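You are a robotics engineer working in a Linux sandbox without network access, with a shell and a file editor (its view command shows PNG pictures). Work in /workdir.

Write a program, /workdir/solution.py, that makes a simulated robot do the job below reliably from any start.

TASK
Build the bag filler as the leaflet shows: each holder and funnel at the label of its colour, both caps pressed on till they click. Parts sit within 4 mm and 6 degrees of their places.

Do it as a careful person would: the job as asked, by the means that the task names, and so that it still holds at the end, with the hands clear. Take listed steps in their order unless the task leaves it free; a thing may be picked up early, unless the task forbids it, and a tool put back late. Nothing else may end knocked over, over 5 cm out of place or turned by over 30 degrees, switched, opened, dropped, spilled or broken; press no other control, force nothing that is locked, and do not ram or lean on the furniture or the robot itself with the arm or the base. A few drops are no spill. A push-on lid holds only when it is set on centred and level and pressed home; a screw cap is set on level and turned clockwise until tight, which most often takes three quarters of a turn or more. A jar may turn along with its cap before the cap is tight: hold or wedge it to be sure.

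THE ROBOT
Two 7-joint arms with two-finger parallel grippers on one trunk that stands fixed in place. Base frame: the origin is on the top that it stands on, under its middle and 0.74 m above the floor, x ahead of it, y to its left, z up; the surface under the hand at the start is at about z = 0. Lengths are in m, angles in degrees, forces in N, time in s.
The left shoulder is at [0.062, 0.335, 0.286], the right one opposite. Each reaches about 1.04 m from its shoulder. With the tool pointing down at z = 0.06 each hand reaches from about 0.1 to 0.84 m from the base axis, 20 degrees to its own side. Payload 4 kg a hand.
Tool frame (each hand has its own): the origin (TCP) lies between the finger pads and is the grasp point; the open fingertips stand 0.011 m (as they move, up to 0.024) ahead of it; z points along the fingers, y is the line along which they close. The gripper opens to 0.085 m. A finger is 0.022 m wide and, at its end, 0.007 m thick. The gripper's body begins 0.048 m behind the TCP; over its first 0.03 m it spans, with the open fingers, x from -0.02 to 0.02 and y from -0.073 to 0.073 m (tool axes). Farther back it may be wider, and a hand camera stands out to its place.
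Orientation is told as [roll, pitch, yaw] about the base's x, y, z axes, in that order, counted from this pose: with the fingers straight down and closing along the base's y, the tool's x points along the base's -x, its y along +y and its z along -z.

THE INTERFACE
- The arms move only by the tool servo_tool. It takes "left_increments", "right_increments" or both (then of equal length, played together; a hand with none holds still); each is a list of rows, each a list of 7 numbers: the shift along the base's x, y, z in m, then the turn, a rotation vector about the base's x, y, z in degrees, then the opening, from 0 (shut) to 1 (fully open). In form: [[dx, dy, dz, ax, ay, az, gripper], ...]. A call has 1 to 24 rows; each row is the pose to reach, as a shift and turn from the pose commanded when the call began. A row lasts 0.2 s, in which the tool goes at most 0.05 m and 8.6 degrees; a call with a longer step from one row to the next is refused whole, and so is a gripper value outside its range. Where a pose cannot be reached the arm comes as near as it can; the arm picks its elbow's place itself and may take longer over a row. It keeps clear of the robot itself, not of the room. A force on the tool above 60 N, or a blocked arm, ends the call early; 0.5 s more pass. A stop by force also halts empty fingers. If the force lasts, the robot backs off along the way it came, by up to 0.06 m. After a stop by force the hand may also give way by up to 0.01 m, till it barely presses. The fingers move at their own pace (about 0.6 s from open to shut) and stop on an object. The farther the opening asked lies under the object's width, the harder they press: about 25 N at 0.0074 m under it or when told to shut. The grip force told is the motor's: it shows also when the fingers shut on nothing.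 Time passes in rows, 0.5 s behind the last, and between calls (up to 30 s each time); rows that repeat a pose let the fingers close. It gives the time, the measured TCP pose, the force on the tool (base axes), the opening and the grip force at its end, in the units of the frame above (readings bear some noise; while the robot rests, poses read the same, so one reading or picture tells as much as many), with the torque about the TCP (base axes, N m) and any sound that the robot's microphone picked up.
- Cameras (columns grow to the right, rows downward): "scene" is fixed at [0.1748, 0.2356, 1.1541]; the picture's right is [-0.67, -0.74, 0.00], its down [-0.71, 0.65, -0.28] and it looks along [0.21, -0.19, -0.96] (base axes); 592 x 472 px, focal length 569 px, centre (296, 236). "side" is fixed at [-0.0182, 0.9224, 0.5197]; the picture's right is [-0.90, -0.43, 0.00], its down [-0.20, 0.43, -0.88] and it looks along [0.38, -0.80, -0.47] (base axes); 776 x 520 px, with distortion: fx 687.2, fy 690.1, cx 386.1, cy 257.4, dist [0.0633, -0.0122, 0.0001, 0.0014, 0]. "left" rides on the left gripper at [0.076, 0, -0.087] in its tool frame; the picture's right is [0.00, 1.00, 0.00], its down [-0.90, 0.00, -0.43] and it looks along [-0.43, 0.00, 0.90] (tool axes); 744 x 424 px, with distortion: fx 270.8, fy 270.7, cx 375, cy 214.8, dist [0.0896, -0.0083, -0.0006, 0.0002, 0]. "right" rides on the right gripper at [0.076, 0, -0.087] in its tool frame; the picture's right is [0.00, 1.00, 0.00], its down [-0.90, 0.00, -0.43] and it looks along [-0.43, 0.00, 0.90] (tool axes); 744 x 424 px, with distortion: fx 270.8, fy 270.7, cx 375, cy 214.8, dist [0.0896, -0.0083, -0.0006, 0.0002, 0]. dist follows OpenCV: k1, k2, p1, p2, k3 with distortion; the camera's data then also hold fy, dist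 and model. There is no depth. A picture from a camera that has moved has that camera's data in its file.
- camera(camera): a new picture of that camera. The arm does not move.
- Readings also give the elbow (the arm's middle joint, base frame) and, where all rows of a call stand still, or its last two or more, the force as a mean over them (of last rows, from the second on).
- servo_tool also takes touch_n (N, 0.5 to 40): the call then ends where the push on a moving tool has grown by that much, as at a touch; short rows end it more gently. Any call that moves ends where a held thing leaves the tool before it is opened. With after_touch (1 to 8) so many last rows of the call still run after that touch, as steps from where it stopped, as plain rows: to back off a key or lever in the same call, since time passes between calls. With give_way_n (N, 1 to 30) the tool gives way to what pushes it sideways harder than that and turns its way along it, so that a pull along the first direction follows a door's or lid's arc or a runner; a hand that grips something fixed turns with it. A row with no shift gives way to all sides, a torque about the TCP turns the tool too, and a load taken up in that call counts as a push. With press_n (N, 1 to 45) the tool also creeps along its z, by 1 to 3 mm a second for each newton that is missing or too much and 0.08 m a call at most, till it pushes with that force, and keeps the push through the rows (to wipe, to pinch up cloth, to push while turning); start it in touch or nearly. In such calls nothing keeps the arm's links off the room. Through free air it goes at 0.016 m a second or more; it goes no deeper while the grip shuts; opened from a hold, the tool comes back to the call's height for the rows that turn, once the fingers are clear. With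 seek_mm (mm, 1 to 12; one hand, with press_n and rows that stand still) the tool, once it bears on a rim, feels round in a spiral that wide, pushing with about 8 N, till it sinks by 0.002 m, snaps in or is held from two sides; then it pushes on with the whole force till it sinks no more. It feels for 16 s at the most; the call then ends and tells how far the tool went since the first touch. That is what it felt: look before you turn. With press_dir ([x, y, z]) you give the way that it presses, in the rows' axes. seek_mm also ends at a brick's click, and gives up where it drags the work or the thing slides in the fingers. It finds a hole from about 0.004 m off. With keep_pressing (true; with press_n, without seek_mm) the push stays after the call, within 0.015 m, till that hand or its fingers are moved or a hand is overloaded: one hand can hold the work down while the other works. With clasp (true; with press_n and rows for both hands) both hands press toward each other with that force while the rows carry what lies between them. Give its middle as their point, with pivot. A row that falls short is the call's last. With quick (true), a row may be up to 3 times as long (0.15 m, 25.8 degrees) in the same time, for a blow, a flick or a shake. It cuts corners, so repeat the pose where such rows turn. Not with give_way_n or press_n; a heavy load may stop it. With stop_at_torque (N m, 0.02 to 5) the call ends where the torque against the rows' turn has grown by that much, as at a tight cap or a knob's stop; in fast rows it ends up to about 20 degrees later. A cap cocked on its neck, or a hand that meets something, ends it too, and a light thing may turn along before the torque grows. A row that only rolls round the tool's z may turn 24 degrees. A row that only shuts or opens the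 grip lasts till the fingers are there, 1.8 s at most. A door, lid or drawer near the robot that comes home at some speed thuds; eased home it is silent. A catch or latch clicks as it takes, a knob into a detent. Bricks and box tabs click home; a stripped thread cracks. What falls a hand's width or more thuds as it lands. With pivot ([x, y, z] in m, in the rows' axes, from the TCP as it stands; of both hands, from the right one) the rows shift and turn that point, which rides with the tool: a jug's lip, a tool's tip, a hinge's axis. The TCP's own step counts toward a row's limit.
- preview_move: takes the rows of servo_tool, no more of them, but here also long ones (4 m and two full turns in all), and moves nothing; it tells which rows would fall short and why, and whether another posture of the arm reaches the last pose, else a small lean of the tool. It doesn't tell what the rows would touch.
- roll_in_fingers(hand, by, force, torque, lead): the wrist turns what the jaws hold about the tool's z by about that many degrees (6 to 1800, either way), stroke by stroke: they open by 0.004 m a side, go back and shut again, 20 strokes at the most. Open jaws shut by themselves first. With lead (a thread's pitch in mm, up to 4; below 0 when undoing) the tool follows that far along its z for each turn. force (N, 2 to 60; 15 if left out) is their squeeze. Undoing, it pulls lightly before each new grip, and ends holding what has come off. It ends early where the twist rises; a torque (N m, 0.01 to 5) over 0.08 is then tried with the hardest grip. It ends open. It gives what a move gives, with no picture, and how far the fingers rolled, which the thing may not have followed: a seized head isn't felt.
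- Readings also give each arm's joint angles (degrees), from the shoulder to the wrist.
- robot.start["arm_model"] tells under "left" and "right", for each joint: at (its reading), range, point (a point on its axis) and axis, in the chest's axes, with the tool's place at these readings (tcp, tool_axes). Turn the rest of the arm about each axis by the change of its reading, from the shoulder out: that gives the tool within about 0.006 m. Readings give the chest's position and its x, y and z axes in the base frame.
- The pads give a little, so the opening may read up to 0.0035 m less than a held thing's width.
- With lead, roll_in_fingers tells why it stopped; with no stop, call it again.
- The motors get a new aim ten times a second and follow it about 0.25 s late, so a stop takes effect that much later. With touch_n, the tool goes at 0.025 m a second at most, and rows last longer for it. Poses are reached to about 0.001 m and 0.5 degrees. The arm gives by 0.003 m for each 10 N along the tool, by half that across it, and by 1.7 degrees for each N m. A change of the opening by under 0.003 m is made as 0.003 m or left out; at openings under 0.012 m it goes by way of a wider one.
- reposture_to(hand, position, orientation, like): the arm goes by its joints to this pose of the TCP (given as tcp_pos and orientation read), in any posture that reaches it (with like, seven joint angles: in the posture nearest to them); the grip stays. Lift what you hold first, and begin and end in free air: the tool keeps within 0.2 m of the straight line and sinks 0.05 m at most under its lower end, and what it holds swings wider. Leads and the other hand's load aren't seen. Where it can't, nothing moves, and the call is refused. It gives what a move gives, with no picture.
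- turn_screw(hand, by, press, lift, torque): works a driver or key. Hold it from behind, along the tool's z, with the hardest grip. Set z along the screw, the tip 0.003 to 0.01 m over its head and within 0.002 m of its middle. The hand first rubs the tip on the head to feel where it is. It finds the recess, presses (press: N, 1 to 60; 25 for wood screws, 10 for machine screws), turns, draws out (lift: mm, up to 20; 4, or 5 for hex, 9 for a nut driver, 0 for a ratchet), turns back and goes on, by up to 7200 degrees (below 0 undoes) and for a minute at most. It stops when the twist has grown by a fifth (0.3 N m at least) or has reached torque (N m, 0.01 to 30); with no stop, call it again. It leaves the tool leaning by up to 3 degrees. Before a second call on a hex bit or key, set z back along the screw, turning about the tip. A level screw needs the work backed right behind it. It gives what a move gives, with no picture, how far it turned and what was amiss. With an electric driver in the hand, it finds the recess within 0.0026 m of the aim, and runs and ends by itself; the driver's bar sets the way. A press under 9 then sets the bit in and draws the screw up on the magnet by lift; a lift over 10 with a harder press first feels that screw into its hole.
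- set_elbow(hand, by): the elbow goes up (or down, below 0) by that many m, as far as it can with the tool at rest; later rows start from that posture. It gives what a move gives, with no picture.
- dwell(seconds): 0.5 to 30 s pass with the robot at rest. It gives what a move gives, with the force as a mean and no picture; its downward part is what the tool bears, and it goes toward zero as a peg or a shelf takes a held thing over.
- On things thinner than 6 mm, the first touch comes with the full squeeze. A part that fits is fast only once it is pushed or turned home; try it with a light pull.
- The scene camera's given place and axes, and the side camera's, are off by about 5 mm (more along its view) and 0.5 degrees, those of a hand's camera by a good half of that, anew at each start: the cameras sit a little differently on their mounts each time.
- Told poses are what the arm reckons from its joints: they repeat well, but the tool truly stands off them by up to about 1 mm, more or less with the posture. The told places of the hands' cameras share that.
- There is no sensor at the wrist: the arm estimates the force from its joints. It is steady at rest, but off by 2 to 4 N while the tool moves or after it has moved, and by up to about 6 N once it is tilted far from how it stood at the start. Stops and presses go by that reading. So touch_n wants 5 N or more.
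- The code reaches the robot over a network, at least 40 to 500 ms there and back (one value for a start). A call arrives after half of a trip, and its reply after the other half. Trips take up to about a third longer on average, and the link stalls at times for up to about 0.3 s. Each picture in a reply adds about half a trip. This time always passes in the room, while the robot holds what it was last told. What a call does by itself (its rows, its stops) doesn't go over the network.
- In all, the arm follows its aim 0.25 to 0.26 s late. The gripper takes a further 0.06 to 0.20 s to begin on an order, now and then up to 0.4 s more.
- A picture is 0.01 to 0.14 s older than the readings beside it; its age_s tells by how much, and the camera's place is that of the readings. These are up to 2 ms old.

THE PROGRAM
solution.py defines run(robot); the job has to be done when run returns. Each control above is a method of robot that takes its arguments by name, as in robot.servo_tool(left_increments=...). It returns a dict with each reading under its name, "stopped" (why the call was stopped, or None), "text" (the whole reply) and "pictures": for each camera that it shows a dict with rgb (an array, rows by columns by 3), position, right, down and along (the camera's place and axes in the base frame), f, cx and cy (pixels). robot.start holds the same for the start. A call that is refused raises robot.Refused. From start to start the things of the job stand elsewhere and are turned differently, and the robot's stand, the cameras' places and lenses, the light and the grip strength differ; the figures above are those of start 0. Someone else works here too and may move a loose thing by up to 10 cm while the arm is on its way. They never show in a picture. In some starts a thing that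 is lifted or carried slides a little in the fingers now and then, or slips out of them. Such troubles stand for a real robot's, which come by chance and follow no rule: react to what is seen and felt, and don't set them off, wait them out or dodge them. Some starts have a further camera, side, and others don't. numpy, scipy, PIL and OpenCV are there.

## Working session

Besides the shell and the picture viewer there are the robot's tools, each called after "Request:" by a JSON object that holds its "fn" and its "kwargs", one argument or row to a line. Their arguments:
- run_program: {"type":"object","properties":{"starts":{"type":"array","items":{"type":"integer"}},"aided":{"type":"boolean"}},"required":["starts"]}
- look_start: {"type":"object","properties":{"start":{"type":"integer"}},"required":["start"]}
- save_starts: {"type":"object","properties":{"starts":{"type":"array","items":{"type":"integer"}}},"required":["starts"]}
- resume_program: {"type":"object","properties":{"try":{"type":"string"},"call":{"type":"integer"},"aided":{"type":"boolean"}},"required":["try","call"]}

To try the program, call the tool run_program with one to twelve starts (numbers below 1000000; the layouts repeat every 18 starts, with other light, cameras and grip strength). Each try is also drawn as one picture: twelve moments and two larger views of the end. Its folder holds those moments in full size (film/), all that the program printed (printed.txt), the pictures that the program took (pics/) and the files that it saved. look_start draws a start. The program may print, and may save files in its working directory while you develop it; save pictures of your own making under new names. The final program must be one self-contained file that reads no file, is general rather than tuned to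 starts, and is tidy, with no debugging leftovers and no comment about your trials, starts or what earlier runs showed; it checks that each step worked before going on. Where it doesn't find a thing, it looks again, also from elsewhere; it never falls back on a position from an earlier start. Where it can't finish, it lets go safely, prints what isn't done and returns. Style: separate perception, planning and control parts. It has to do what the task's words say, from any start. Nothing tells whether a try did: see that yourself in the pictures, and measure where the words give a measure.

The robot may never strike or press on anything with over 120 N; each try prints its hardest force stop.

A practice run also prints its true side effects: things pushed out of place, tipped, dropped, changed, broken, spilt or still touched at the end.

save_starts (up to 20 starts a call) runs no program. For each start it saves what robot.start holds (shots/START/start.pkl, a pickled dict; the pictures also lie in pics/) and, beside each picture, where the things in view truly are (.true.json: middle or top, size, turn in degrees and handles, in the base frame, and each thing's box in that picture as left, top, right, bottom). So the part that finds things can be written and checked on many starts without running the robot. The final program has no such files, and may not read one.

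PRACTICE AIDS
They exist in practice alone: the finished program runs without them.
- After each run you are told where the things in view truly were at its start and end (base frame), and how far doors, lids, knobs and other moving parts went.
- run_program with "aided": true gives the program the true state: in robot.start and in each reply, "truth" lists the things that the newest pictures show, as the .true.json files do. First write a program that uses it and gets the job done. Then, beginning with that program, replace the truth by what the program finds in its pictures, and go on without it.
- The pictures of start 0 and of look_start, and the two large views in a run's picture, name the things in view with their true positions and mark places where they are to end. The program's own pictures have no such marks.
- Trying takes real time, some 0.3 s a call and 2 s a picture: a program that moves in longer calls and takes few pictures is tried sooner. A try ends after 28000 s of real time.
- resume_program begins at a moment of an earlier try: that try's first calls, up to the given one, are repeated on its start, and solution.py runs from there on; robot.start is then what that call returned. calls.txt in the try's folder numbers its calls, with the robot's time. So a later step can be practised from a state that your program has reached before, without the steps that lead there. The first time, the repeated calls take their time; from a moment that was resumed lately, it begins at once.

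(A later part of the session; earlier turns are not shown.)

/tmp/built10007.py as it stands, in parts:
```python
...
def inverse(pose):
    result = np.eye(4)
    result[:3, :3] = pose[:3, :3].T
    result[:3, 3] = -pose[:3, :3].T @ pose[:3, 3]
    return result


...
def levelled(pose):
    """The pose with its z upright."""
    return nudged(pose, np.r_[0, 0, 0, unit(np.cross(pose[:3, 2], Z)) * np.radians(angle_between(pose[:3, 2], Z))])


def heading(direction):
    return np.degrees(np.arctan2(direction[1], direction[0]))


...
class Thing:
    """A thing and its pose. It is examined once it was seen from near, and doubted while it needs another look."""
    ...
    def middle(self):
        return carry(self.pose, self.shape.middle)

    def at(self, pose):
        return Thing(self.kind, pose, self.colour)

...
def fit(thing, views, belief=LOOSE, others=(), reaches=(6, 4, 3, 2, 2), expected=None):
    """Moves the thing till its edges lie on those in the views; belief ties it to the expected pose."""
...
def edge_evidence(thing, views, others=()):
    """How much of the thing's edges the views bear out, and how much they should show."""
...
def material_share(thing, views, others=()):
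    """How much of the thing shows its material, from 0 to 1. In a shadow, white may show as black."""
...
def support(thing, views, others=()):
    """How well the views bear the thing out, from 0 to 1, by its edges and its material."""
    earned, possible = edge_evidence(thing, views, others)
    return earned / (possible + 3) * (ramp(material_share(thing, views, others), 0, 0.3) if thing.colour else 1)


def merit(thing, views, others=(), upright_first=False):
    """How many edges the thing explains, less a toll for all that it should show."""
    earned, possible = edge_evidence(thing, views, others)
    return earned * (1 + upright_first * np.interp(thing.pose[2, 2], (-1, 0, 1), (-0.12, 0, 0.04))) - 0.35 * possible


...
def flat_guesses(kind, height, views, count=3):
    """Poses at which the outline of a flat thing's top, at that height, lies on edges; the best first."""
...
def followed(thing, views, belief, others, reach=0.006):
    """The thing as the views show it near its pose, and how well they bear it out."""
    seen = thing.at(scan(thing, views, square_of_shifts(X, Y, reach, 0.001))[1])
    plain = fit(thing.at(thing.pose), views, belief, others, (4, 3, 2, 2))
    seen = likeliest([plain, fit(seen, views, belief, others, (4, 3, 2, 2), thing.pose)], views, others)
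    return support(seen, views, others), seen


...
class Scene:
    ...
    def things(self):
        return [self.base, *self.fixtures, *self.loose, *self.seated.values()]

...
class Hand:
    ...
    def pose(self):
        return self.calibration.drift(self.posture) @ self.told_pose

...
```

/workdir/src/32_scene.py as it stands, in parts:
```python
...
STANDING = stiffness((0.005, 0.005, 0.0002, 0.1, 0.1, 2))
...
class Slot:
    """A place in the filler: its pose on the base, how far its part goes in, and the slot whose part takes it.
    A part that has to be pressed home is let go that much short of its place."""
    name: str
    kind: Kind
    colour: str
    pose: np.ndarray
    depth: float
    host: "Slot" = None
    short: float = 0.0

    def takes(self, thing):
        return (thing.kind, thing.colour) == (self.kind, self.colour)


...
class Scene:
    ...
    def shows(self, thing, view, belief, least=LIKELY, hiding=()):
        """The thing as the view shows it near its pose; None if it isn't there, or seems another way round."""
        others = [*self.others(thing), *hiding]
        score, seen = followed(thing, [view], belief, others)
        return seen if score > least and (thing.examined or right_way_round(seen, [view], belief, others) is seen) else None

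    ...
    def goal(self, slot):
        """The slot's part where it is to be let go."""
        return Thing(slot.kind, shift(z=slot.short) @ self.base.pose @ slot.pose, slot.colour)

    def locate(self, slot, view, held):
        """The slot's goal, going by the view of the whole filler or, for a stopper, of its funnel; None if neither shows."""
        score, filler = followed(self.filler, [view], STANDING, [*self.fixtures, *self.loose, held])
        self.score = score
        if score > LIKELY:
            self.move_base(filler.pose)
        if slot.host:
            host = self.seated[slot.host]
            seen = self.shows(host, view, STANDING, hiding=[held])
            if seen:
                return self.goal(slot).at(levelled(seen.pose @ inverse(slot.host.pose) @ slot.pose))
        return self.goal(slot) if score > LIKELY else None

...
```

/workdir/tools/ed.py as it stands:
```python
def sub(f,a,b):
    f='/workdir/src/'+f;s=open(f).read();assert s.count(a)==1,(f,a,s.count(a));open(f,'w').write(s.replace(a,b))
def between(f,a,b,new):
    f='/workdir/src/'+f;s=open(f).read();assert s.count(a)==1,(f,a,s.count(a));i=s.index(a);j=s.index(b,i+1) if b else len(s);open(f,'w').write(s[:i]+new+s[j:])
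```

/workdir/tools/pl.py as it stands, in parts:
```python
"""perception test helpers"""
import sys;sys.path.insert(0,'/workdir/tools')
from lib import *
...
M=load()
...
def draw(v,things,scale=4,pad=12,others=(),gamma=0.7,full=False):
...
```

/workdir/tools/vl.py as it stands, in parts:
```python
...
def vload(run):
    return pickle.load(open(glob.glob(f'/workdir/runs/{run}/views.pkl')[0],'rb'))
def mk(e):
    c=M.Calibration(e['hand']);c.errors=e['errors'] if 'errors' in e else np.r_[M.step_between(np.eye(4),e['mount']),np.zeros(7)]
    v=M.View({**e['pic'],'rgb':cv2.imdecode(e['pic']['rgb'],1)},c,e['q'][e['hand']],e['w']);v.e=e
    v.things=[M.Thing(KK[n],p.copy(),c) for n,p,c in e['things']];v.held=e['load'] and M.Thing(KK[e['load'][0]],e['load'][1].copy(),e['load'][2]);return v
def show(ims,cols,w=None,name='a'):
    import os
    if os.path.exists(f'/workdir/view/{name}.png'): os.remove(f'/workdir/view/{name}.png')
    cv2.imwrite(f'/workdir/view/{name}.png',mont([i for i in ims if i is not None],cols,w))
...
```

```bash
cd /workdir && export OMP_NUM_THREADS=1 && python3 - <<'E'
import sys;sys.path.insert(0,'/workdir/tools')
from ed import *
sub('32_scene.py','        self.score = score\n','')
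sub('32_scene.py','''    """A place in the filler: its pose on the base, how far its part goes in, and the slot whose part takes it.
    A part that has to be pressed home is let go that much short of its place."""''','''    """A place in the filler: its pose on the base, how far its part goes in and, for a stopper, its funnel's slot.
    A part that has to be pressed home is let go that much short of its place."""''')
sub('32_scene.py','''        """The slot's goal, going by the view of the whole filler or, for a stopper, of its funnel; None if neither shows."""''','''        """The slot's goal, going by the view of the whole filler or of the slot's host; None if neither shows."""''')
sub('32_scene.py','''        if slot.host:
            host = self.seated[slot.host]
            seen = self.shows(host, view, STANDING, hiding=[held])
            if seen:
                return self.goal(slot).at(levelled(seen.pose @ inverse(slot.host.pose) @ slot.pose))
''','''        host = slot.host and self.shows(self.seated[slot.host], view, STANDING, hiding=[held])
        if host:
            return self.goal(slot).at(levelled(host.pose @ inverse(slot.host.pose) @ slot.pose))
''')
E
awk '/PLAN call 7[0-9][0-9] white/,0' runs/023_start33/log.txt | grep -v "views_from\|lowered" | awk '/PLAN/{n=0} {n++; if (n<34 && ($0 !~ /servo|repos/ || $0 ~ /touch_n| w [0-3][0-9]?\./)) print}' | cut -c1-190 | head -120
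```

```text
PLAN call 708 white stopper [ 0.301 -0.057  0.013] -> stopper of the yellow funnel right grip 3 tilts 37/60 cpu 2 MB 359 real 1341
   709 servo r 9  t1630 [286.9, 15.8, 107.9] F [-0.5, -0.3, -1.4] w 37.6  
   710 repos r 0  t1631 [286.9, 16.9, 108.4] F [-0.6, -0.5, -1.7] w 37.6  
   711 servo r 2  t1632 [272.1, 20.2, 85.5] F [-0.5, -1.1, -2.4] w 37.6  
   712 servo r 2  t1633 [272.2, 20.1, 85.8] F [-0.4, -1.1, -2.1] w 37.6  
   713 LOOK r view 149 take
      followed stopper 0.65 moved [0.1, 0.2, -0.0] 0.1 err[-0.2, 0.6, 0.2] tilt 96.6/97
   714 servo r 2  t1635 [272.2, 20.1, 85.8] F [-0.5, -1.1, -2.3] w 37.6  
   715 servo r 16 {'touch_n': 6.0} t1638 [289.0, -19.0, 29.4] F [-1.7, -1.2, -0.4] w 37.6  
   716 LOOK r view 150 _grasp
      followed stopper 0.69 moved [-0.0, -1.0, 0.1] 0.2 err[-0.2, -0.4, 0.3] tilt 96.7/97
   717 servo r 2  t1641 [289.1, -18.6, 29.6] F [-1.6, -1.1, -0.4] w 17.6  
   718 servo r 4 {'touch_n': 12.0} t1642 [289.1, -18.4, 42.0] F [-1.9, -1.1, -1.8] w 17.6  
   719 servo r 3  t1643 [289.1, -19.8, 69.9] F [0.3, -0.8, -3.0] w 17.6  
   720 servo r 4  t1646 [255.3, -2.3, 67.1] F [-1.0, -1.9, -3.0] w 17.6  
   721 repos r 0  t1647 [255.0, -2.2, 67.0] F [-1.3, -0.8, -2.5] w 17.6  
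   722 servo r 13  t1650 [302.1, -10.8, 155.0] F [-1.4, -2.6, -1.3] w 17.6  
   723 repos r 0  t1653 [302.4, -10.4, 154.6] F [-3.4, -2.5, -2.2] w 17.6  
   724 servo r 24  t1658 [393.1, -5.3, 278.7] F [-2.8, -1.9, -2.4] w 17.6  
   725 servo r 2  t1659 [391.1, -3.1, 277.8] F [-2.5, -1.3, -2.3] w 17.6  
   726 LOOK r view 151 _lined_up
      inhand stopper 0.4 moved [0.6, -0.4, 0.2] 0.0 err[-0.3, -0.5, -0.2] tilt 0.1/2
      followed funnel 0.68 moved [0.1, -0.5, 0.0] 0.0 err[-0.4, 0.7, -0.0] tilt 0.1/0
   727 servo r 4  t1661 [391.1, -3.1, 219.5] F [-1.4, -0.8, -1.0] w 17.6  
   728 LOOK r view 152 _lined_up
      inhand stopper 0.35 moved [1.0, -0.2, 0.4] 0.0 err[0.1, -0.3, -1.3] tilt 0.1/2
      followed funnel 0.43 moved [-0.2, 0.5, 0.0] 0.0 err[-0.6, 1.1, -0.0] tilt 0.1/0
   729 servo r 2  t1663 [390.2, -3.2, 219.9] F [-1.5, -1.0, -0.8] w 17.6  
   730 servo r 17 {'touch_n': 6.0} t1667 [390.7, -1.7, 196.8] F [-2.8, -1.2, -0.1] w 17.6 TOUCH 
   731 servo r 2  t1668 [390.4, -2.0, 196.9] F [-2.6, -2.0, -1.0] w 38.4  
   732 servo r 6 {'touch_n': 12.0} t1670 [373.0, -3.9, 207.1] F [-1.6, -1.8, -1.6] w 38.4  
   733 servo r 4  t1672 [329.9, -8.2, 231.7] F [-0.7, -1.2, -1.7] w 38.4  
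   734 LOOK r view 153 confirm
PLAN call 734 white stopper [ 0.42  -0.278  0.021] -> stopper of the green funnel right grip 3 tilts 36/60 cpu 1 MB 359 real 1369
   735 servo r 24  t1679 [477.9, -335.5, 94.4] F [-0.1, -2.1, -0.9] w 38.4  
   736 servo r 2  t1681 [477.7, -335.4, 94.1] F [-0.2, -2.3, -0.9] w 24.4  
   737 LOOK r view 154 take
      followed stopper 0.66 moved [-1.2, 1.1, -0.0] 0.0 err[-0.6, 1.8, 0.1] tilt 96.4/97
   738 servo r 2  t1682 [476.0, -334.0, 94.3] F [0.4, -1.5, -0.8] w 24.4  
   739 servo r 15 {'touch_n': 6.0} t1686 [446.2, -305.0, 38.1] F [0.2, -1.6, -1.2] w 24.4  
   740 LOOK r view 155 _grasp
      followed stopper 0.67 moved [0.2, -0.2, 0.0] 0.1 err[-0.4, 1.6, 0.1] tilt 96.4/97
   741 servo r 2  t1688 [446.4, -305.1, 38.2] F [0.4, -1.3, -1.4] w 17.6  
   742 servo r 4 {'touch_n': 12.0} t1689 [446.5, -305.1, 50.3] F [-0.2, -1.2, -2.4] w 17.6  
SETBACK the stopper has slipped out of the right hand
REVISE 3 views cpu 9 gone [] new [('stopper', [0.435, -0.295, 0.022], 0.45, 'err[-0.1, -1.1, 0.9] tilt 97.6/97', np.True_)] missing []
IDENT stopper True 4 views [ 0.436 -0.294  0.021] sup 0.67 err[0.7, -0.3, 0.1] tilt 96.4/97 cpu 2
REVISE 7 views cpu 0 gone [] new [] missing []
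PLAN call 760 white stopper [ 0.436 -0.294  0.021] -> [ 0.388 -0.528  0.039] right grip 5 tilts 36/60 cpu 7 MB 359 real 1416
   764 LOOK r view 163 take
      followed stopper 0.64 moved [-1.1, 0.9, 0.0] 0.0 err[-0.4, 0.6, 0.1] tilt 96.4/97
   766 servo r 16 {'touch_n': 6.0} t1761 [425.4, -286.3, 37.8] F [-0.5, -2.2, -1.4] w 51.6  
   767 LOOK r view 164 _grasp
      followed stopper 0.67 moved [-0.9, 0.8, 0.0] 0.2 err[-1.3, 1.5, 0.1] tilt 96.3/97
   768 servo r 2  t1763 [425.9, -286.4, 37.8] F [0.2, -2.3, -1.2] w 30.4  
   769 servo r 4 {'touch_n': 12.0} t1764 [426.1, -286.4, 50.1] F [0.2, -1.6, -2.4] w 30.4  
   770 servo r 3  t1765 [425.3, -284.9, 77.6] F [0.0, -1.3, -0.9] w 30.4  
SETBACK the right arm found no way
   771 servo r 8 {'touch_n': 12.0} t1768 [425.4, -285.9, 107.9] F [0.4, -0.9, -1.4] w 30.4  
   772 servo r 3  t1769 [425.0, -285.9, 78.0] F [0.6, -1.4, -1.9] w 30.4  
   773 LOOK r view 165 _lined_up
      inhand stopper 0.6 moved [0.1, -0.1, -0.2] 0.1 err[-1.2, 1.8, 0.1] tilt 96.3/96
   774 servo r 3  t1771 [425.6, -286.0, 43.6] F [0.3, -1.4, -1.6] w 30.4  
   775 servo r 9 {'touch_n': 6.0} t1773 [425.6, -286.5, 37.7] F [0.4, -1.3, -0.9] w 30.4 TOUCH 
   777 servo r 6 {'touch_n': 12.0} t1776 [434.8, -294.2, 53.0] F [-0.2, -0.8, -1.6] w 51.6  
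   779 LOOK r view 166 put
      followed stopper 0.61 moved [1.1, -0.9, 0.0] 0.5 err[-0.1, 0.6, 0.1] tilt 96.4/97
IDENT stopper True 4 views [ 0.436 -0.294  0.021] sup 0.65 err[0.9, -0.2, 0.1] tilt 96.3/97 cpu 2
PLAN call 790 white stopper [ 0.436 -0.294  0.021] -> [ 0.388 -0.528  0.039] right grip 5 tilts 36/60 cpu 8 MB 359 real 1462
   794 LOOK r view 171 take
      followed stopper 0.64 moved [-0.9, 0.6, 0.0] 0.1 err[0.0, 0.5, 0.1] tilt 96.3/97
   796 servo r 16 {'touch_n': 6.0} t1835 [426.3, -286.2, 37.9] F [1.3, -1.6, -1.4] w 51.6  
   797 LOOK r view 172 _grasp
      followed stopper 0.66 moved [-0.0, 0.1, 0.0] 0.0 err[-0.0, 0.6, 0.1] tilt 96.4/97
   798 servo r 2  t1836 [426.2, -286.3, 37.7] F [1.3, -1.7, -1.3] w 30.4  
   799 servo r 5 {'touch_n': 12.0} t1838 [426.1, -286.1, 50.6] F [1.2, -0.8, -1.8] w 30.4  
   800 servo r 3  t1839 [426.1, -286.2, 78.0] F [0.2, -1.5, -1.8] w 30.4  
SETBACK the right arm found no way
   801 servo r 8 {'touch_n': 12.0} t1842 [426.3, -286.6, 108.2] F [1.3, -1.3, -1.5] w 30.4  
   802 servo r 3  t1843 [426.1, -286.2, 77.4] F [-0.2, -1.4, -0.9] w 30.4  
   803 LOOK r view 173 _lined_up
      inhand stopper 0.68 moved [-0.2, -0.1, 0.1] 0.1 err[-0.4, 0.4, -0.1] tilt 96.6/97
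   804 servo r 3  t1845 [425.9, -286.0, 44.1] F [0.7, -1.4, -1.8] w 30.4  
   805 servo r 10 {'touch_n': 6.0} t1847 [426.2, -285.7, 37.8] F [0.0, -2.5, -0.5] w 30.4 TOUCH 
   807 servo r 5 {'touch_n': 12.0} t1850 [435.6, -294.2, 53.5] F [1.6, -1.3, -2.2] w 51.6  
   809 LOOK r view 174 put
      followed stopper 0.63 moved [0.2, 0.7, 0.0] 0.7 err[0.2, 1.3, 0.1] tilt 96.4/97
PLAN call 824 white stopper [ 0.436 -0.294  0.021] -> [ 0.388 -0.528  0.039] right grip 5 tilts 51/45 cpu 7 MB 359 real 1512
   835 LOOK r view 179 take
      followed stopper 0.71 moved [-1.1, 0.5, 0.0] 0.2 err[0.2, 1.0, 0.1] tilt 96.5/97
   837 servo r 16 {'touch_n': 6.0} t1930 [428.8, -288.5, 34.7] F [2.2, -0.5, -2.3] w 43.6  
   838 LOOK r view 180 _grasp
      followed stopper 0.75 moved [-0.2, 0.2, 0.1] 0.2 err[0.0, 1.1, 0.2] tilt 96.3/97
   839 servo r 2  t1931 [429.0, -288.5, 34.8] F [2.3, -0.5, -2.5] w 30.8  
   840 servo r 4 {'touch_n': 12.0} t1933 [429.6, -288.4, 46.5] F [1.5, -1.6, -2.2] w 30.8  
   841 servo r 3  t1934 [428.4, -287.3, 74.6] F [2.3, -1.9, -2.4] w 30.8  
   842 servo r 21  t1939 [400.8, -359.6, 249.8] F [-1.6, -1.5, -1.4] w 23.2 the held thing left the tool {'heard': 'thud'}
SETBACK the stopper has slipped out of the right hand
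   843 servo r 5  t1941 [403.9, -376.7, 153.1] F [-0.1, -1.3, -1.3] w 23.2  
   845 servo r 14  t1944 [418.7, -360.8, 153.5] F [-0.9, -0.5, -1.7] w 23.2  
   847 servo r 14  t1948 [406.9, -343.2, 153.8] F [-0.4, -1.5, -1.0] w 23.2  
REVISE 3 views cpu 14 gone [] new [('stopper', [0.391, -0.189, 0.019], 0.43, 'err[-1.3, 0.7, 1.1] tilt 98.2/104', np.True_)] missing []
   849 servo r 8  t1964 [379.6, -420.1, 210.8] F [-0.6, 0.3, -2.0] w 23.2  
   851 servo r 7  t1967 [380.0, -219.7, 209.2] F [-0.2, -0.9, -1.8] w 23.2  
   853 servo r 6  t1969 [363.3, -261.6, 282.2] F [-0.8, -0.5, -0.8] w 23.2  
   854 repos r 0  t1971 [363.3, -261.4, 282.1] F [-2.4, 0.2, -1.3] w 23.2  
   855 servo r 7  t1974 [383.8, -83.9, 268.1] F [-0.7, -1.0, -0.8] w 23.2  
   856 repos r 0  t1976 [383.5, -82.8, 269.5] F [-0.7, -0.2, -1.8] w 23.2  
   857 servo r 3  t1977 [379.8, -20.2, 249.7] F [-0.9, -0.9, -0.8] w 23.2  
PLAN call 918 white stopper [ 0.392 -0.19   0.018] -> [0.244 0.    0.013] right grip 5 tilts 16/23 cpu 13 MB 397 real 1668
   919 servo r 24  t2122 [410.1, -215.7, 119.1] F [0.2, -0.7, -1.3] w 23.2  
   920 servo r 13  t2125 [428.8, -216.0, 107.3] F [-1.1, -1.4, -2.4] w 23.2  
   922 LOOK r view 206 take
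      followed stopper 0.66 moved [-0.2, -0.5, -0.0] 0.1 err[-0.2, -0.1, -0.2] tilt 104.1/104
   924 servo r 16 {'touch_n': 6.0} t2132 [412.8, -205.9, 40.4] F [0.4, -0.7, -0.7] w 51.2  
   925 LOOK r view 207 _grasp
      followed stopper 0.66 moved [-0.1, 0.3, -0.0] 0.1 err[-0.3, 0.1, -0.2] tilt 104.1/104
   926 servo r 2  t2134 [412.9, -205.8, 40.5] F [0.3, -0.8, -0.6] w 30.8  
   927 servo r 5 {'touch_n': 12.0} t2136 [412.7, -207.2, 54.1] F [0.0, -4.0, 3.0] w 23.6  
   928 servo r 8  t2137 [413.4, -205.9, 58.4] F [0.2, -1.2, -1.3] w 23.2 the held thing left the tool 
```

```bash
cd /workdir && export OMP_NUM_THREADS=1 && grep -B4 "isn't between\|not as it was\|doesn't sit\|not been gripped\|doesn't get" runs/023_start3[3589]/log.txt runs/022_start26/log.txt | grep -v "servo.*t[0-9]* \[.*w [4-9]" | cut -c10-215
```

```text
start33/log.txt-   950 LOOK r view 216 _grasp
start33/log.txt-      followed stopper 0.22 moved [-0.2, -0.2, 0.1] 0.2 err[0.7, 0.4, -0.1] tilt 104.0/104
start33/log.txt:SETBACK the stopper isn't between the fingers

start33/log.txt-   979 LOOK r view 222 _grasp
start33/log.txt-      followed stopper 0.22 moved [0.0, -0.2, 0.1] 0.2 err[1.1, 0.4, -0.0] tilt 104.1/104
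start33/log.txt:SETBACK the stopper isn't between the fingers

start33/log.txt-   1002 LOOK r view 228 _grasp
start33/log.txt-      followed stopper 0.24 moved [0.2, -0.5, 0.1] 0.2 err[1.1, 0.4, -0.1] tilt 103.9/104
start33/log.txt:SETBACK the stopper isn't between the fingers

start35/log.txt-   439 LOOK l view 99 _grasp
start35/log.txt-      followed cap 0.0 moved [-0.2, 0.4, 0.0] 0.0 err[-53.9, -9.4, -0.5] tilt 0.0/0
start35/log.txt:SETBACK the cap isn't between the fingers

start35/log.txt-   522 servo l 12  t1242 [428.2, 262.8, 95.4] F [0.6, 1.3, 1.1] w 0.0  
start35/log.txt-   524 LOOK l view 119 take
start35/log.txt-      followed cap 0.72 moved [-1.5, -0.6, -0.0] 0.0 err[-2.8, 0.7, -0.5] tilt 0.0/180
start35/log.txt:SETBACK the cap is not as it was seen before

start35/log.txt-   584 LOOK r view 136 confirm
start35/log.txt-      followed cap 0.17 moved [-0.7, 0.8, -0.0] 0.3 err[-0.6, 2.5, 4.6] tilt 0.3/0
start35/log.txt:SETBACK the cap doesn't sit right in its place

start35/log.txt-   1192 servo r 6 {'touch_n': 12.0} t2890 [388.5, 117.9, 227.6] F [2.0, -1.7, -1.0] w 38.5  
start35/log.txt-   1193 servo r 4  t2892 [390.5, 130.0, 274.8] F [1.2, 0.0, 0.5] w 38.5  
start35/log.txt-   1194 LOOK r view 242 confirm
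start35/log.txt-      followed stopper 0.82 moved [0.2, 1.0, -0.1] 0.1 err[-0.6, 1.6, 0.3] tilt 0.1/0
start35/log.txt:SETBACK the stopper doesn't sit right in its place

start35/log.txt-   1360 servo l 15 {'touch_n': 6.0} t3311 [329.2, 85.4, 58.1] F [0.0, -1.2, 1.5] w 37.4  
start35/log.txt-   1361 LOOK l view 287 _grasp
start35/log.txt-      followed stopper 0.86 moved [-0.2, 0.2, 0.1] 0.1 err[-0.3, 1.1, -0.2] tilt 63.6/64
start35/log.txt-   1362 servo l 2  t3314 [328.7, 84.0, 61.2] F [0.2, -0.5, 2.3] w 10.1 the held thing left the tool 
start35/log.txt:SETBACK the stopper has not been gripped properly

start38/log.txt-   98 LOOK r view 25 _grasp
start38/log.txt-      followed holder 0.22 moved [3.0, -2.0, -0.0] 0.2 err[47.1, 2.9, -0.0] tilt 0.1/0 dyaw 0.1
start38/log.txt:SETBACK the holder isn't between the fingers

start38/log.txt-      inhand stopper 0.68 moved [-0.4, -0.0, 0.3] 0.0 err[-0.4, -0.8, -0.0] tilt 96.5/97
start38/log.txt-   1095 servo r 3  t2732 [390.3, -140.7, 49.4] F [-6.9, -0.5, 10.7] w 18.0  
start38/log.txt-   1096 servo r 2  t2733 [390.3, -140.7, 49.3] F [-12.2, -1.0, 21.0] w 18.0  
start38/log.txt-   1097 servo r 2  t2734 [390.2, -140.6, 49.1] F [-13.6, -2.7, 30.9] w 18.0  
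start38/log.txt:SETBACK the right hand doesn't get where it should

start38/log.txt-      inhand stopper 0.54 moved [-0.6, 0.1, 0.7] 0.0 err[-0.3, -0.5, 2.4] tilt 96.5/91
start38/log.txt-   1101 servo r 3  t2742 [399.4, -160.3, 49.2] F [-3.2, -1.4, 11.4] w 17.7  
start38/log.txt-   1102 servo r 2  t2744 [399.4, -160.3, 49.1] F [-5.2, -2.1, 19.9] w 17.7  
start38/log.txt-   1103 servo r 2  t2745 [399.6, -160.1, 49.1] F [-8.9, -5.3, 30.2] w 17.7  
start38/log.txt:SETBACK the right hand doesn't get where it should

start26/log.txt-   433 LOOK l view 95 _grasp
start26/log.txt-      followed funnel 0.36 moved [-0.1, -3.7, -0.0] 0.1 err[1.6, -3.4, -0.3] tilt 0.1/0
start26/log.txt:SETBACK the funnel isn't between the fingers
```

```bash
cd /workdir/tools && export OMP_NUM_THREADS=1 && awk '/PLAN call 10[0-9][0-9] white/,0' ../runs/023_start38/log.txt | grep -v "views_from" | sed -n 1,75p | cut -c1-190; cat > t_b.py <<'E'
from vl import *
ims=[]
for run,i,k in (('023_start33',216,'stopper'),('023_start35',136,'cap'),('023_start35',242,'stopper'),('022_start26',95,'funnel')):
    v=mk(vload(run)[i]);tcp=v.e['tool'][:3,3];t=min([t for t in v.things if t.kind.name==k],key=lambda t:np.linalg.norm(t.middle-tcp))
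    others=[o for o in v.things if o is not t]
    sc,seen=M.followed(t,[v],M.RESTING if k!='cap' and i!=242 else M.SET_DOWN,others);print(run,i,round(sc,2),np.round(M.edge_evidence(seen,[v],others)),round(M.material_share(seen,[v],others),2))
    ims.append(draw(v,[seen],scale=420,pad=25,others=others))
show(ims,4)
E
python3 t_b.py
```

```text
PLAN call 1082 white stopper [ 0.451 -0.072  0.023] -> [ 0.372 -0.16   0.021] right grip 2 tilts 21/7 cpu 12 MB 410 real 2083
   1083 servo r 24  t2711 [446.5, -70.5, 113.6] F [-1.7, -2.1, 0.9] w 9.6  
   1084 servo r 7  t2713 [441.2, -69.4, 118.2] F [-0.9, -2.2, 0.3] w 9.6  
   1085 servo r 2  t2715 [441.2, -69.4, 118.2] F [-0.8, -2.3, 0.5] w 37.5  
   1086 LOOK r view 221 take
      followed stopper 0.68 moved [0.2, -0.2, -0.0] 0.2 err[-0.3, -0.1, -0.3] tilt 69.1/69
   1087 servo r 2  t2717 [441.2, -69.4, 118.2] F [-0.9, -2.3, 0.4] w 37.5  
   1088 servo r 16 {'touch_n': 6.0} t2721 [465.9, -73.0, 53.1] F [-1.5, -0.9, 0.5] w 37.5  
   1089 LOOK r view 222 _grasp
      followed stopper 0.71 moved [-0.2, 0.0, 0.0] 0.2 err[-0.5, -0.1, -0.3] tilt 69.2/69
   1090 servo r 2  t2723 [465.8, -73.0, 52.0] F [-2.1, -1.3, 0.3] w 18.0  
   1091 servo r 4 {'touch_n': 12.0} t2725 [465.8, -73.0, 64.6] F [-2.3, -0.6, -0.5] w 18.0  
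   1092 servo r 3  t2726 [465.6, -73.1, 102.5] F [-1.4, -1.4, -0.4] w 18.0  
      lowered mean z 91 -> 91 19 20
   1093 servo r 11  t2729 [391.2, -140.6, 80.6] F [-1.2, -1.6, -1.4] w 18.0  
   1094 LOOK r view 223 _lined_up
      inhand stopper 0.68 moved [-0.4, -0.0, 0.3] 0.0 err[-0.4, -0.8, -0.0] tilt 96.5/97
   1095 servo r 3  t2732 [390.3, -140.7, 49.4] F [-6.9, -0.5, 10.7] w 18.0  
   1096 servo r 2  t2733 [390.3, -140.7, 49.3] F [-12.2, -1.0, 21.0] w 18.0  
   1097 servo r 2  t2734 [390.2, -140.6, 49.1] F [-13.6, -2.7, 30.9] w 18.0  
SETBACK the right hand doesn't get where it should
   1098 servo r 7 {'touch_n': 12.0} t2736 [394.2, -140.5, 68.4] F [-1.1, -1.3, 0.4] w 17.7  
      lowered mean z 75 -> 75 16 16
   1099 servo r 9  t2740 [399.4, -160.7, 79.6] F [-0.9, -1.6, -0.1] w 17.7  
   1100 LOOK r view 224 _lined_up
      inhand stopper 0.54 moved [-0.6, 0.1, 0.7] 0.0 err[-0.3, -0.5, 2.4] tilt 96.5/91
   1101 servo r 3  t2742 [399.4, -160.3, 49.2] F [-3.2, -1.4, 11.4] w 17.7  
   1102 servo r 2  t2744 [399.4, -160.3, 49.1] F [-5.2, -2.1, 19.9] w 17.7  
   1103 servo r 2  t2745 [399.6, -160.1, 49.1] F [-8.9, -5.3, 30.2] w 17.7  
SETBACK the right hand doesn't get where it should
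      lowered mean z 95 -> 91 10 11
   1104 servo r 11  t2748 [466.6, -73.0, 120.9] F [-1.7, -1.3, -0.1] w 17.7  
   1105 repos r 0  t2749 [466.4, -73.0, 132.1] F [-0.7, -1.9, -1.0] w 17.7  
   1106 servo r 24 {'touch_n': 6.0} t2754 [466.2, -73.3, 52.4] F [-1.9, -1.5, -0.4] w 17.7 TOUCH 
   1107 servo r 2  t2755 [465.9, -73.4, 52.1] F [-0.2, -1.6, 0.8] w 37.5  
   1108 servo r 5 {'touch_n': 12.0} t2757 [458.9, -72.5, 70.8] F [-2.0, -1.6, -1.0] w 37.5  
   1109 servo r 4  t2759 [441.3, -70.0, 117.8] F [-0.8, -2.2, 0.1] w 37.5  
   1110 servo r 17  t2763 [452.4, -50.9, 95.8] F [-2.1, -1.2, -0.5] w 37.5  
   1112 servo r 16  t2768 [429.1, -68.2, 95.6] F [-2.3, -1.1, -0.3] w 37.5  
   1114 servo r 16  t2772 [445.9, -93.1, 95.6] F [-1.0, 0.2, -0.1] w 37.5  
   1116 servo r 15  t2777 [468.8, -78.7, 95.2] F [-0.8, -1.1, -1.4] w 37.5  
   1117 repos r 0  t2779 [468.7, -79.7, 94.5] F [-2.5, -1.3, -1.3] w 37.5  
   1118 servo r 2  t2780 [470.1, -78.2, 95.5] F [-1.9, -0.1, 0.9] w 37.5  
IDENT stopper True 4 views [ 0.44  -0.053  0.014] sup 0.67 err[0.4, 0.1, 0.5] tilt 97.1/97 cpu 11
REVISE 4 views cpu 0 gone [] new [] missing []
PLAN call 1119 white stopper [ 0.529 -0.209  0.013] -> [ 0.42  -0.448  0.013] right grip 2 tilts 11/9 cpu 13 MB 410 real 2147
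   1120 servo r 24  t2810 [471.9, -141.0, 107.7] F [-1.6, -2.6, -0.6] w 37.5  
   1121 servo r 24  t2816 [501.0, -182.2, 108.7] F [-2.2, -0.6, 0.4] w 37.5  
   1122 servo r 18  t2820 [540.5, -219.6, 101.0] F [-1.5, -0.4, 0.9] w 37.5  
   1123 servo r 2  t2821 [540.5, -219.5, 101.1] F [-1.4, -0.4, 0.9] w 37.5  
   1124 LOOK r view 229 take
      followed stopper 0.78 moved [-0.8, 0.0, -0.0] 0.2 err[-0.8, 0.4, 0.3] tilt 96.8/97
   1125 servo r 2  t2823 [540.5, -219.5, 101.0] F [-1.5, -0.4, 0.9] w 37.5  
   1126 servo r 15 {'touch_n': 6.0} t2827 [550.1, -211.0, 33.0] F [-1.0, -2.6, 1.5] w 37.5  
   1127 LOOK r view 230 _grasp
      followed stopper 0.76 moved [0.2, -0.1, 0.0] 0.0 err[-0.5, 0.3, 0.3] tilt 96.8/97
   1128 servo r 2  t2829 [550.1, -210.9, 33.1] F [-1.2, -2.5, 1.5] w 18.0  
   1129 servo r 4 {'touch_n': 12.0} t2831 [549.8, -211.4, 44.8] F [-2.1, -1.4, -0.8] w 18.0  
   1130 servo r 3  t2832 [549.9, -211.5, 72.3] F [-0.1, -2.5, 0.2] w 18.0  
      lowered mean z 71 -> 60 44 45
   1131 servo r 18  t2837 [420.0, -426.3, 73.0] F [-0.8, -0.8, -0.3] w 18.0  
   1132 LOOK r view 231 _lined_up
      inhand stopper 0.62 moved [-0.0, 0.2, 0.1] 0.1 err[-0.0, -0.6, 0.0] tilt 96.5/96
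   1133 servo r 3  t2840 [420.0, -426.9, 39.0] F [-0.8, -2.3, -1.1] w 18.0  
   1134 servo r 9 {'touch_n': 6.0} t2841 [420.0, -426.4, 33.1] F [-1.4, -2.5, 1.4] w 18.0 TOUCH 
   1135 servo r 2  t2843 [420.1, -426.3, 33.1] F [-1.0, -2.3, 0.8] w 37.5  
   1136 servo r 5 {'touch_n': 12.0} t2845 [420.1, -429.4, 53.3] F [-2.1, -1.2, -0.4] w 37.5  
   1137 servo r 4  t2846 [420.1, -436.8, 102.4] F [-2.2, -1.7, -1.1] w 37.5  
   1138 LOOK r view 232 put
      followed stopper 0.48 moved [5.9, 1.1, 0.0] 1.7 err[-0.1, 0.1, 0.1] tilt 96.5/97
   1139 servo r 11  t2850 [443.9, -436.0, 85.3] F [-1.7, -1.8, 0.5] w 37.5  
   1141 servo r 16  t2855 [416.1, -428.2, 84.9] F [-0.8, -1.1, 0.2] w 37.5  
   1143 servo r 19  t2860 [407.3, -456.6, 85.4] F [-0.8, -1.1, 0.6] w 37.5  
   1145 servo r 24  t2866 [401.1, -457.0, 75.4] F [-1.9, 0.0, -0.9] w 37.5  
   1146 servo r 24  t2872 [420.2, -463.9, 78.6] F [-0.9, -1.3, 1.4] w 37.5  
023_start33 216 0.22 [119. 190.] 0.11
023_start35 136 0.17 [28. 47.] 0.09
023_start35 242 0.82 [67. 79.] 0.52
022_start26 95 0.36 [ 80. 217.] 0.84
```

View /workdir/view/a.png

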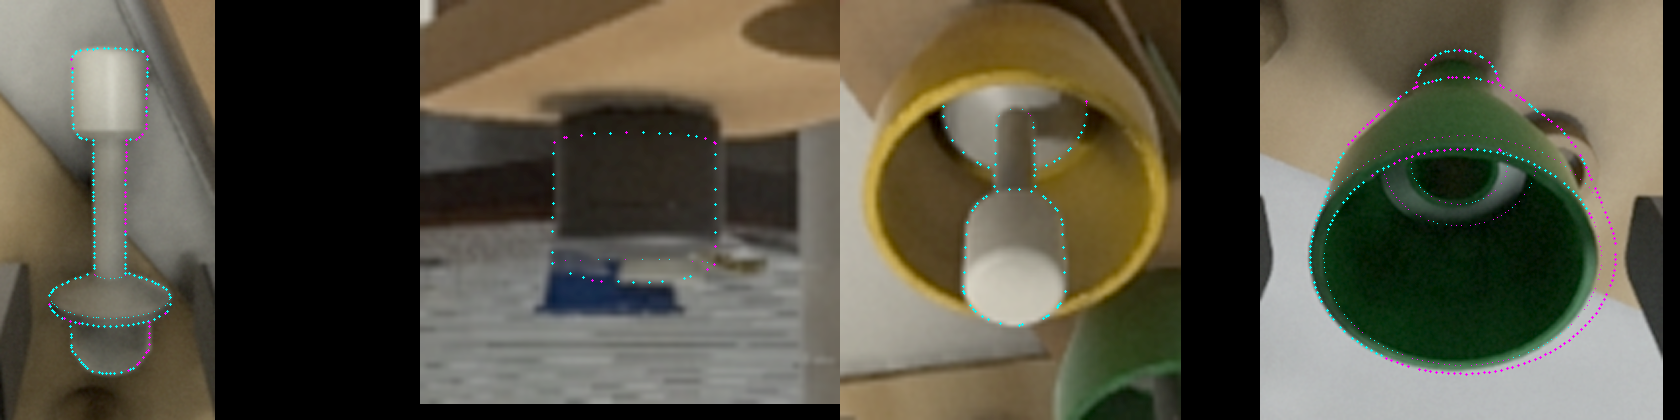

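```bash
cd /workdir/tools && export OMP_NUM_THREADS=1 && cat > t_b.py <<'E'
from vl import *
E=vload('023_start38');ims=[]
v=mk(E[223]);print([(t.kind.name,t.middle.round(3),round(M.heading(t.pose[:,0]))) for t in v.things[1:3]],[(t['name'],t['centre'],t['yaw']) for t in E[223]['truth'] if 'board' in t['name']])
for i in (223,224):
    v=mk(E[i]);ims.append(draw(v,[v.things[1],v.held],scale=1.2,full=True))
show(ims,2)
E
python3 t_b.py
```

```text
[('funnel board', array([ 0.273, -0.23 ,  0.012]), 90), ('frame board', array([0.3  , 0.431, 0.011]), -90)] [('funnel board', [0.316, -0.23, 0.012], -90.0)]
```

View /workdir/view/a.png

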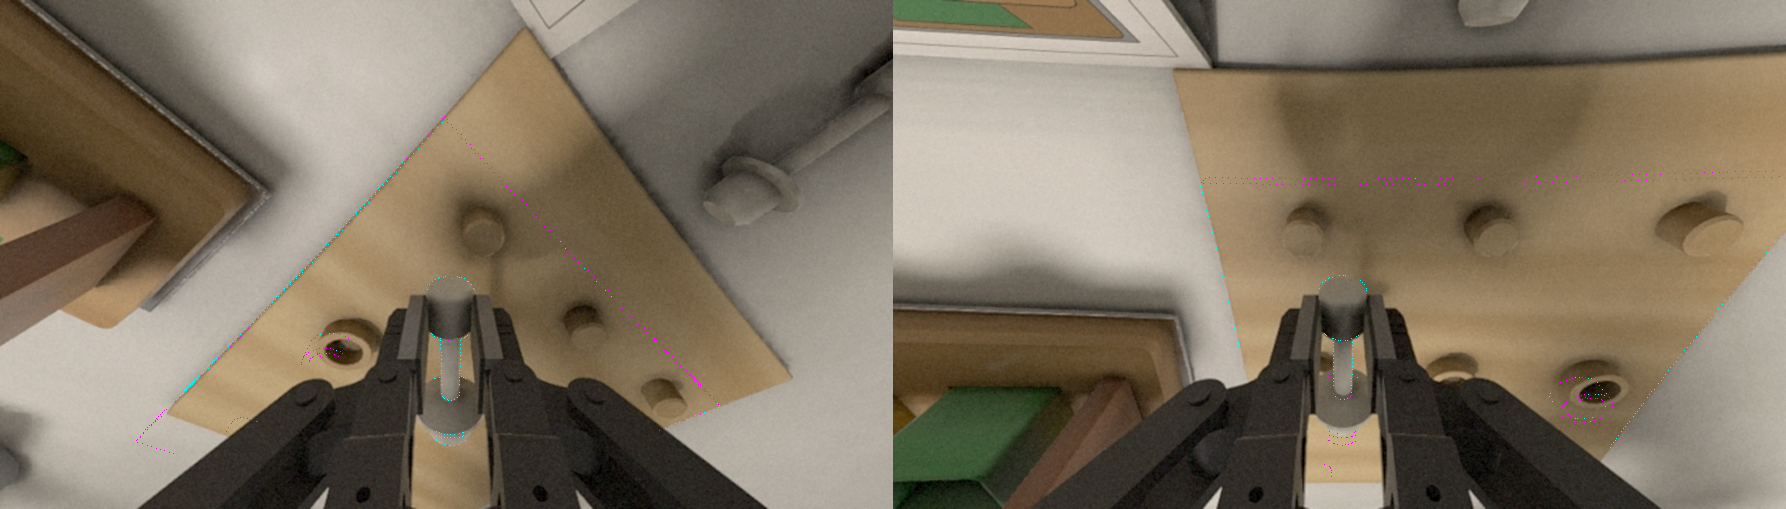

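```bash
cd /workdir/tools && export OMP_NUM_THREADS=1 && cat > t_b.py <<'E'
from vl import *
import sys
E=vload('023_start38');last=None
for i,e in enumerate(E):
    c=[(t['centre'],t['yaw']) for t in e['truth'] or [] if 'funnel board' in t['name']]
    if c and c!=last: print(i,e['n'],c);last=c
def one(run):
    E=vload(run);errs={e['hand']:e['errors'] for e in E[24:60]}
    V=[mk({**e,'errors':errs[e['hand']]}) for e in E[:24]];T=mk(E[26]).things;known=[T[0]]+T[4:]
    tr={t['name']:t for e in E[24::-1] for t in (e['truth'] or []) if 'board' in t['name']}
    out=[run+' chosen '+str([(t.middle.round(3)[:2].tolist(),round(M.heading(t.pose[:,0]))) for t in T[1:3]])]
    for k in M.BOARDS:
        c=[x for n,x in tr.items() if k.name in n][0];t0=time.time()
        for p in M.flat_guesses(k,M.BOARD_TOP,V,5):
            t=M.fit(M.Thing(k,p),V,M.FLAT,known)
            if np.linalg.norm(t.middle-c['centre'])<0.1: out.append(f"  {k.name} {np.round((t.middle-c['centre'])*1000)[:2].tolist()} yaw {M.heading(t.pose[:,0]):.0f}/{c['yaw']} merit {M.merit(t,V[:18],known[:1]):.0f} {M.merit(t,V,known):.0f} sup {M.support(t,V,known):.2f}")
    return '\n'.join(out)
for r in sys.argv[1:]: print(one(r),flush=True)
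E
python3 t_b.py 023_start38 023_start33 023_start35 023_start36 023_start37 023_start39
```

```text
0 8 [([0.3, -0.23, 0.012], -90.0)]
74 373 [([0.316, -0.23, 0.012], -90.0)]
224 1100 [([0.317, -0.23, 0.012], -90.0)]
226 1113 [([0.325, -0.221, 0.012], -89.0)]
023_start38 chosen [([0.273, -0.23], 90), ([0.3, 0.431], -90)]
  funnel board [-0.0, -1.0] yaw -90/-90.0 merit 268 565 sup 0.53
  funnel board [-27.0, 0.0] yaw 90/-90.0 merit 243 401 sup 0.47
  funnel board [84.0, -2.0] yaw 89/-90.0 merit -119 -85 sup 0.32
  frame board [-0.0, 1.0] yaw -90/-90.0 merit 199 580 sup 0.55
  frame board [-0.0, 26.0] yaw -90/-90.0 merit -281 -36 sup 0.34
023_start33 chosen [([0.352, -0.33], -90), ([0.336, 0.372], -86)]
  funnel board [2.0, 0.0] yaw -90/-90.0 merit 158 311 sup 0.47
  funnel board [-26.0, 0.0] yaw 90/-90.0 merit 43 89 sup 0.38
  funnel board [82.0, -1.0] yaw 89/-90.0 merit -97 -53 sup 0.33
  frame board [1.0, 1.0] yaw -86/-86.0 merit 318 851 sup 0.63
023_start35 chosen [([0.348, -0.229], -90), ([0.348, 0.431], -90)]
  funnel board [-2.0, 1.0] yaw -90/-90.0 merit 383 538 sup 0.50
  funnel board [-26.0, 1.0] yaw 90/-90.0 merit 293 415 sup 0.47
  funnel board [86.0, 1.0] yaw 90/-90.0 merit 8 22 sup 0.36
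  frame board [-2.0, 1.0] yaw -90/-90.0 merit 349 822 sup 0.63
023_start36 chosen [([0.348, -0.281], -90), ([0.365, 0.424], -87)]
  funnel board [-2.0, -0.0] yaw -90/-90.0 merit 253 435 sup 0.49
  funnel board [-26.0, -0.0] yaw 90/-90.0 merit 93 168 sup 0.40
  funnel board [82.0, -0.0] yaw 90/-90.0 merit -4 73 sup 0.38
  frame board [1.0, -0.0] yaw -87/-87.0 merit 402 778 sup 0.64
  frame board [24.0, 25.0] yaw 3/-87.0 merit -197 -97 sup 0.32
023_start37 chosen [([0.337, -0.173], -90), ([0.327, 0.48], -83)]
  funnel board [-0.0, -0.0] yaw -90/-90.0 merit 341 606 sup 0.52
  funnel board [-26.0, -0.0] yaw 90/-90.0 merit 140 253 sup 0.42
  funnel board [87.0, -0.0] yaw 90/-90.0 merit -97 23 sup 0.36
  frame board [1.0, 1.0] yaw -83/-84.0 merit 297 696 sup 0.59
023_start39 chosen [([0.328, -0.249], -87), ([0.316, 0.376], -85)]
  funnel board [1.0, -1.0] yaw -87/-86.0 merit 425 640 sup 0.53
  funnel board [-27.0, -1.0] yaw 93/-86.0 merit 210 273 sup 0.43
  funnel board [81.0, 4.0] yaw 93/-86.0 merit 58 120 sup 0.39
  frame board [0.0, 0.0] yaw -84/-85.0 merit 302 821 sup 0.62
  frame board [-41.0, -4.0] yaw 96/-85.0 merit -171 19 sup 0.36
```

```bash
cd /workdir && awk '$1>=335 && $1<=373 || /PLAN|SETBACK|DROPPED/' runs/023_start38/log.txt | awk '/PLAN call 3[0-9][0-9]/{f=1} f' | head -50 | cut -c1-190; cd tools; cat > t_b.py <<'E'
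from vl import *
import os
for d in sorted(glob.glob('/workdir/runs/02[0-3]_start*')):
    E=vload(os.path.basename(d));first={};out={}
    for i,e in enumerate(E):
        for t in e['truth'] or []:
            if 'board' in t['name'] or 'leaflet' in t['name'] or 'base' in t['name']:
                m=np.linalg.norm(np.subtract(t['centre'],first.setdefault(t['name'],t['centre'])))
                if m>out.get(t['name'],(0.002,))[0]+0.001: out[t['name']]=(round(m,3),e['n'])
    if out: print(os.path.basename(d),out)
E
python3 t_b.py
```

```text
PLAN call 317 yellow holder [0.196 0.032 0.018] -> yellow holder right grip 3 tilts 46/45 cpu 1 MB 319 real 732
   335 servo r 2  t868 [257.4, -32.5, 106.2] F [-0.2, -1.1, 0.8] w 72.0  
   336 servo r 22 {'touch_n': 6.0} t873 [208.1, 19.1, 35.9] F [-1.1, -1.5, 1.6] w 72.0  
   337 LOOK r view 70 _grasp
   338 servo r 2  t876 [208.2, 19.1, 35.8] F [-0.7, 0.0, 1.4] w 51.9  
   339 servo r 4 {'touch_n': 12.0} t877 [208.4, 19.5, 47.8] F [-0.5, -1.2, -0.7] w 51.9  
   340 servo r 3  t879 [208.4, 19.5, 76.1] F [-1.0, -1.0, -0.3] w 51.9  
   341 servo r 9  t882 [143.7, -55.9, 83.7] F [-0.1, 1.5, 1.0] w 51.9  
   342 repos r 0  t885 [143.6, -55.7, 83.7] F [-0.6, 0.4, -0.7] w 51.9  
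   343 servo r 8  t888 [178.3, -39.1, 82.2] F [-1.1, 0.7, 0.3] w 51.9  
   344 repos r 0  t890 [178.6, -39.3, 82.0] F [-0.8, 0.8, -0.1] w 51.9  
   345 servo r 18  t894 [291.2, 110.1, 101.9] F [-1.1, -2.3, 0.5] w 51.9  
   346 LOOK r view 71 _lined_up
   347 servo r 3  t897 [291.7, 109.9, 74.9] F [-1.1, -1.1, 1.3] w 51.9  
   348 LOOK r view 72 _lined_up
   349 servo r 2  t900 [291.3, 109.4, 75.3] F [-0.6, -1.3, -0.4] w 51.9  
   350 servo r 14 {'touch_n': 6.0} t903 [291.5, 109.6, 61.6] F [-1.3, -0.7, 2.4] w 51.9 TOUCH 
   351 servo r 2  t905 [291.5, 109.6, 61.6] F [-1.1, -0.6, 1.8] w 72.0  
   352 servo r 5 {'touch_n': 12.0} t906 [277.1, 110.6, 75.3] F [-0.6, -1.0, -0.1] w 72.0  
   353 servo r 4  t908 [242.3, 113.1, 110.9] F [-2.3, -2.1, 0.2] w 72.0  
   354 LOOK r view 73 confirm
PLAN call 354 SHOVE holder [ 0.172 -0.247  0.034] left tilt 20 [99.6, 57.5] cpu 1
   355 servo r 6  t913 [256.1, 4.5, 171.3] F [-1.0, -0.4, 0.2] w 72.0  
   356 repos r 0  t915 [256.0, 4.8, 171.3] F [-1.3, -1.3, 1.2] w 72.0  
   357 servo r 24  t921 [291.9, -335.2, 246.2] F [-0.7, 0.2, 0.0] w 72.0  
   358 servo r 12  t924 [256.8, -381.4, 271.0] F [-0.2, 0.1, -0.2] w 72.0  
   359 servo l 2  t926 [164.0, 505.5, 270.6] F [2.2, 0.6, -1.8] w 0.0  
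   360 servo l 10  t929 [368.5, 326.8, 237.3] F [1.5, 0.7, -1.0] w 0.0  
   361 repos l 0  t932 [367.9, 326.0, 238.5] F [1.5, 2.3, -2.0] w 0.0  
   362 servo l 23  t937 [124.0, -234.7, 137.3] F [1.1, -0.9, -2.2] w 0.0  
   363 servo l 2  t938 [124.1, -235.6, 139.3] F [0.4, -0.6, -0.5] w 0.0  
   364 servo l 19 {'touch_n': 6.0} t943 [124.7, -266.6, 55.0] F [3.1, -0.4, 0.5] w 0.0  
   365 servo l 24 {'touch_n': 9.0} t949 [222.8, -209.1, 54.9] F [-2.5, 1.5, 0.4] w 0.0  
   366 servo l 24 {'touch_n': 12.0} t954 [125.1, -266.4, 54.8] F [2.1, -0.5, -2.6] w 0.0  
   367 servo l 6  t956 [124.7, -234.7, 140.0] F [2.3, -0.9, -1.8] w 0.0  
   368 servo l 24  t963 [356.5, 366.4, 262.7] F [2.2, -0.8, -2.4] w 0.0  
   369 servo l 5  t964 [292.3, 452.1, 265.9] F [1.7, -0.1, -2.6] w 0.0  
   370 repos l 0  t967 [291.9, 451.6, 265.8] F [1.9, -0.2, -0.9] w 0.0  
   371 servo l 6  t969 [163.5, 506.2, 270.3] F [2.5, 0.2, -1.5] w 0.0  
   372 servo r 15  t973 [273.0, -167.7, 105.7] F [0.1, -1.7, -1.0] w 72.0  
   373 LOOK r view 74 views_from
PLAN call 401 green holder [ 0.261 -0.221  0.034] -> green holder left grip 0 tilts 0/0 cpu 0 MB 319 real 953
PLAN call 450 brown upright [0.37  0.45  0.078] -> first upright left grip 0 tilts 0/0 cpu 0 MB 319 real 1031
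DROPPED upright [322.4, 254.7, 174.8]
SETBACK the upright has slipped out of the left hand
PLAN call 485 brown upright [0.37  0.525 0.078] -> first upright left grip 0 tilts 0/0 cpu 0 MB 319 real 1288
DROPPED upright [343.2, 376.7, 174.8]
SETBACK the upright has slipped out of the left hand
PLAN call 511 brown upright [0.414 0.237 0.01 ] -> second upright left grip 8 tilts 34/60 cpu 1 MB 319 real 1317
PLAN call 547 brown upright [0.35  0.417 0.078] -> first upright left grip 0 tilts 0/0 cpu 0 MB 319 real 1359
023_start38 {'funnel board': (np.float64(0.027), 1113), 'filler leaflet': (np.float64(0.005), 1111)}
```

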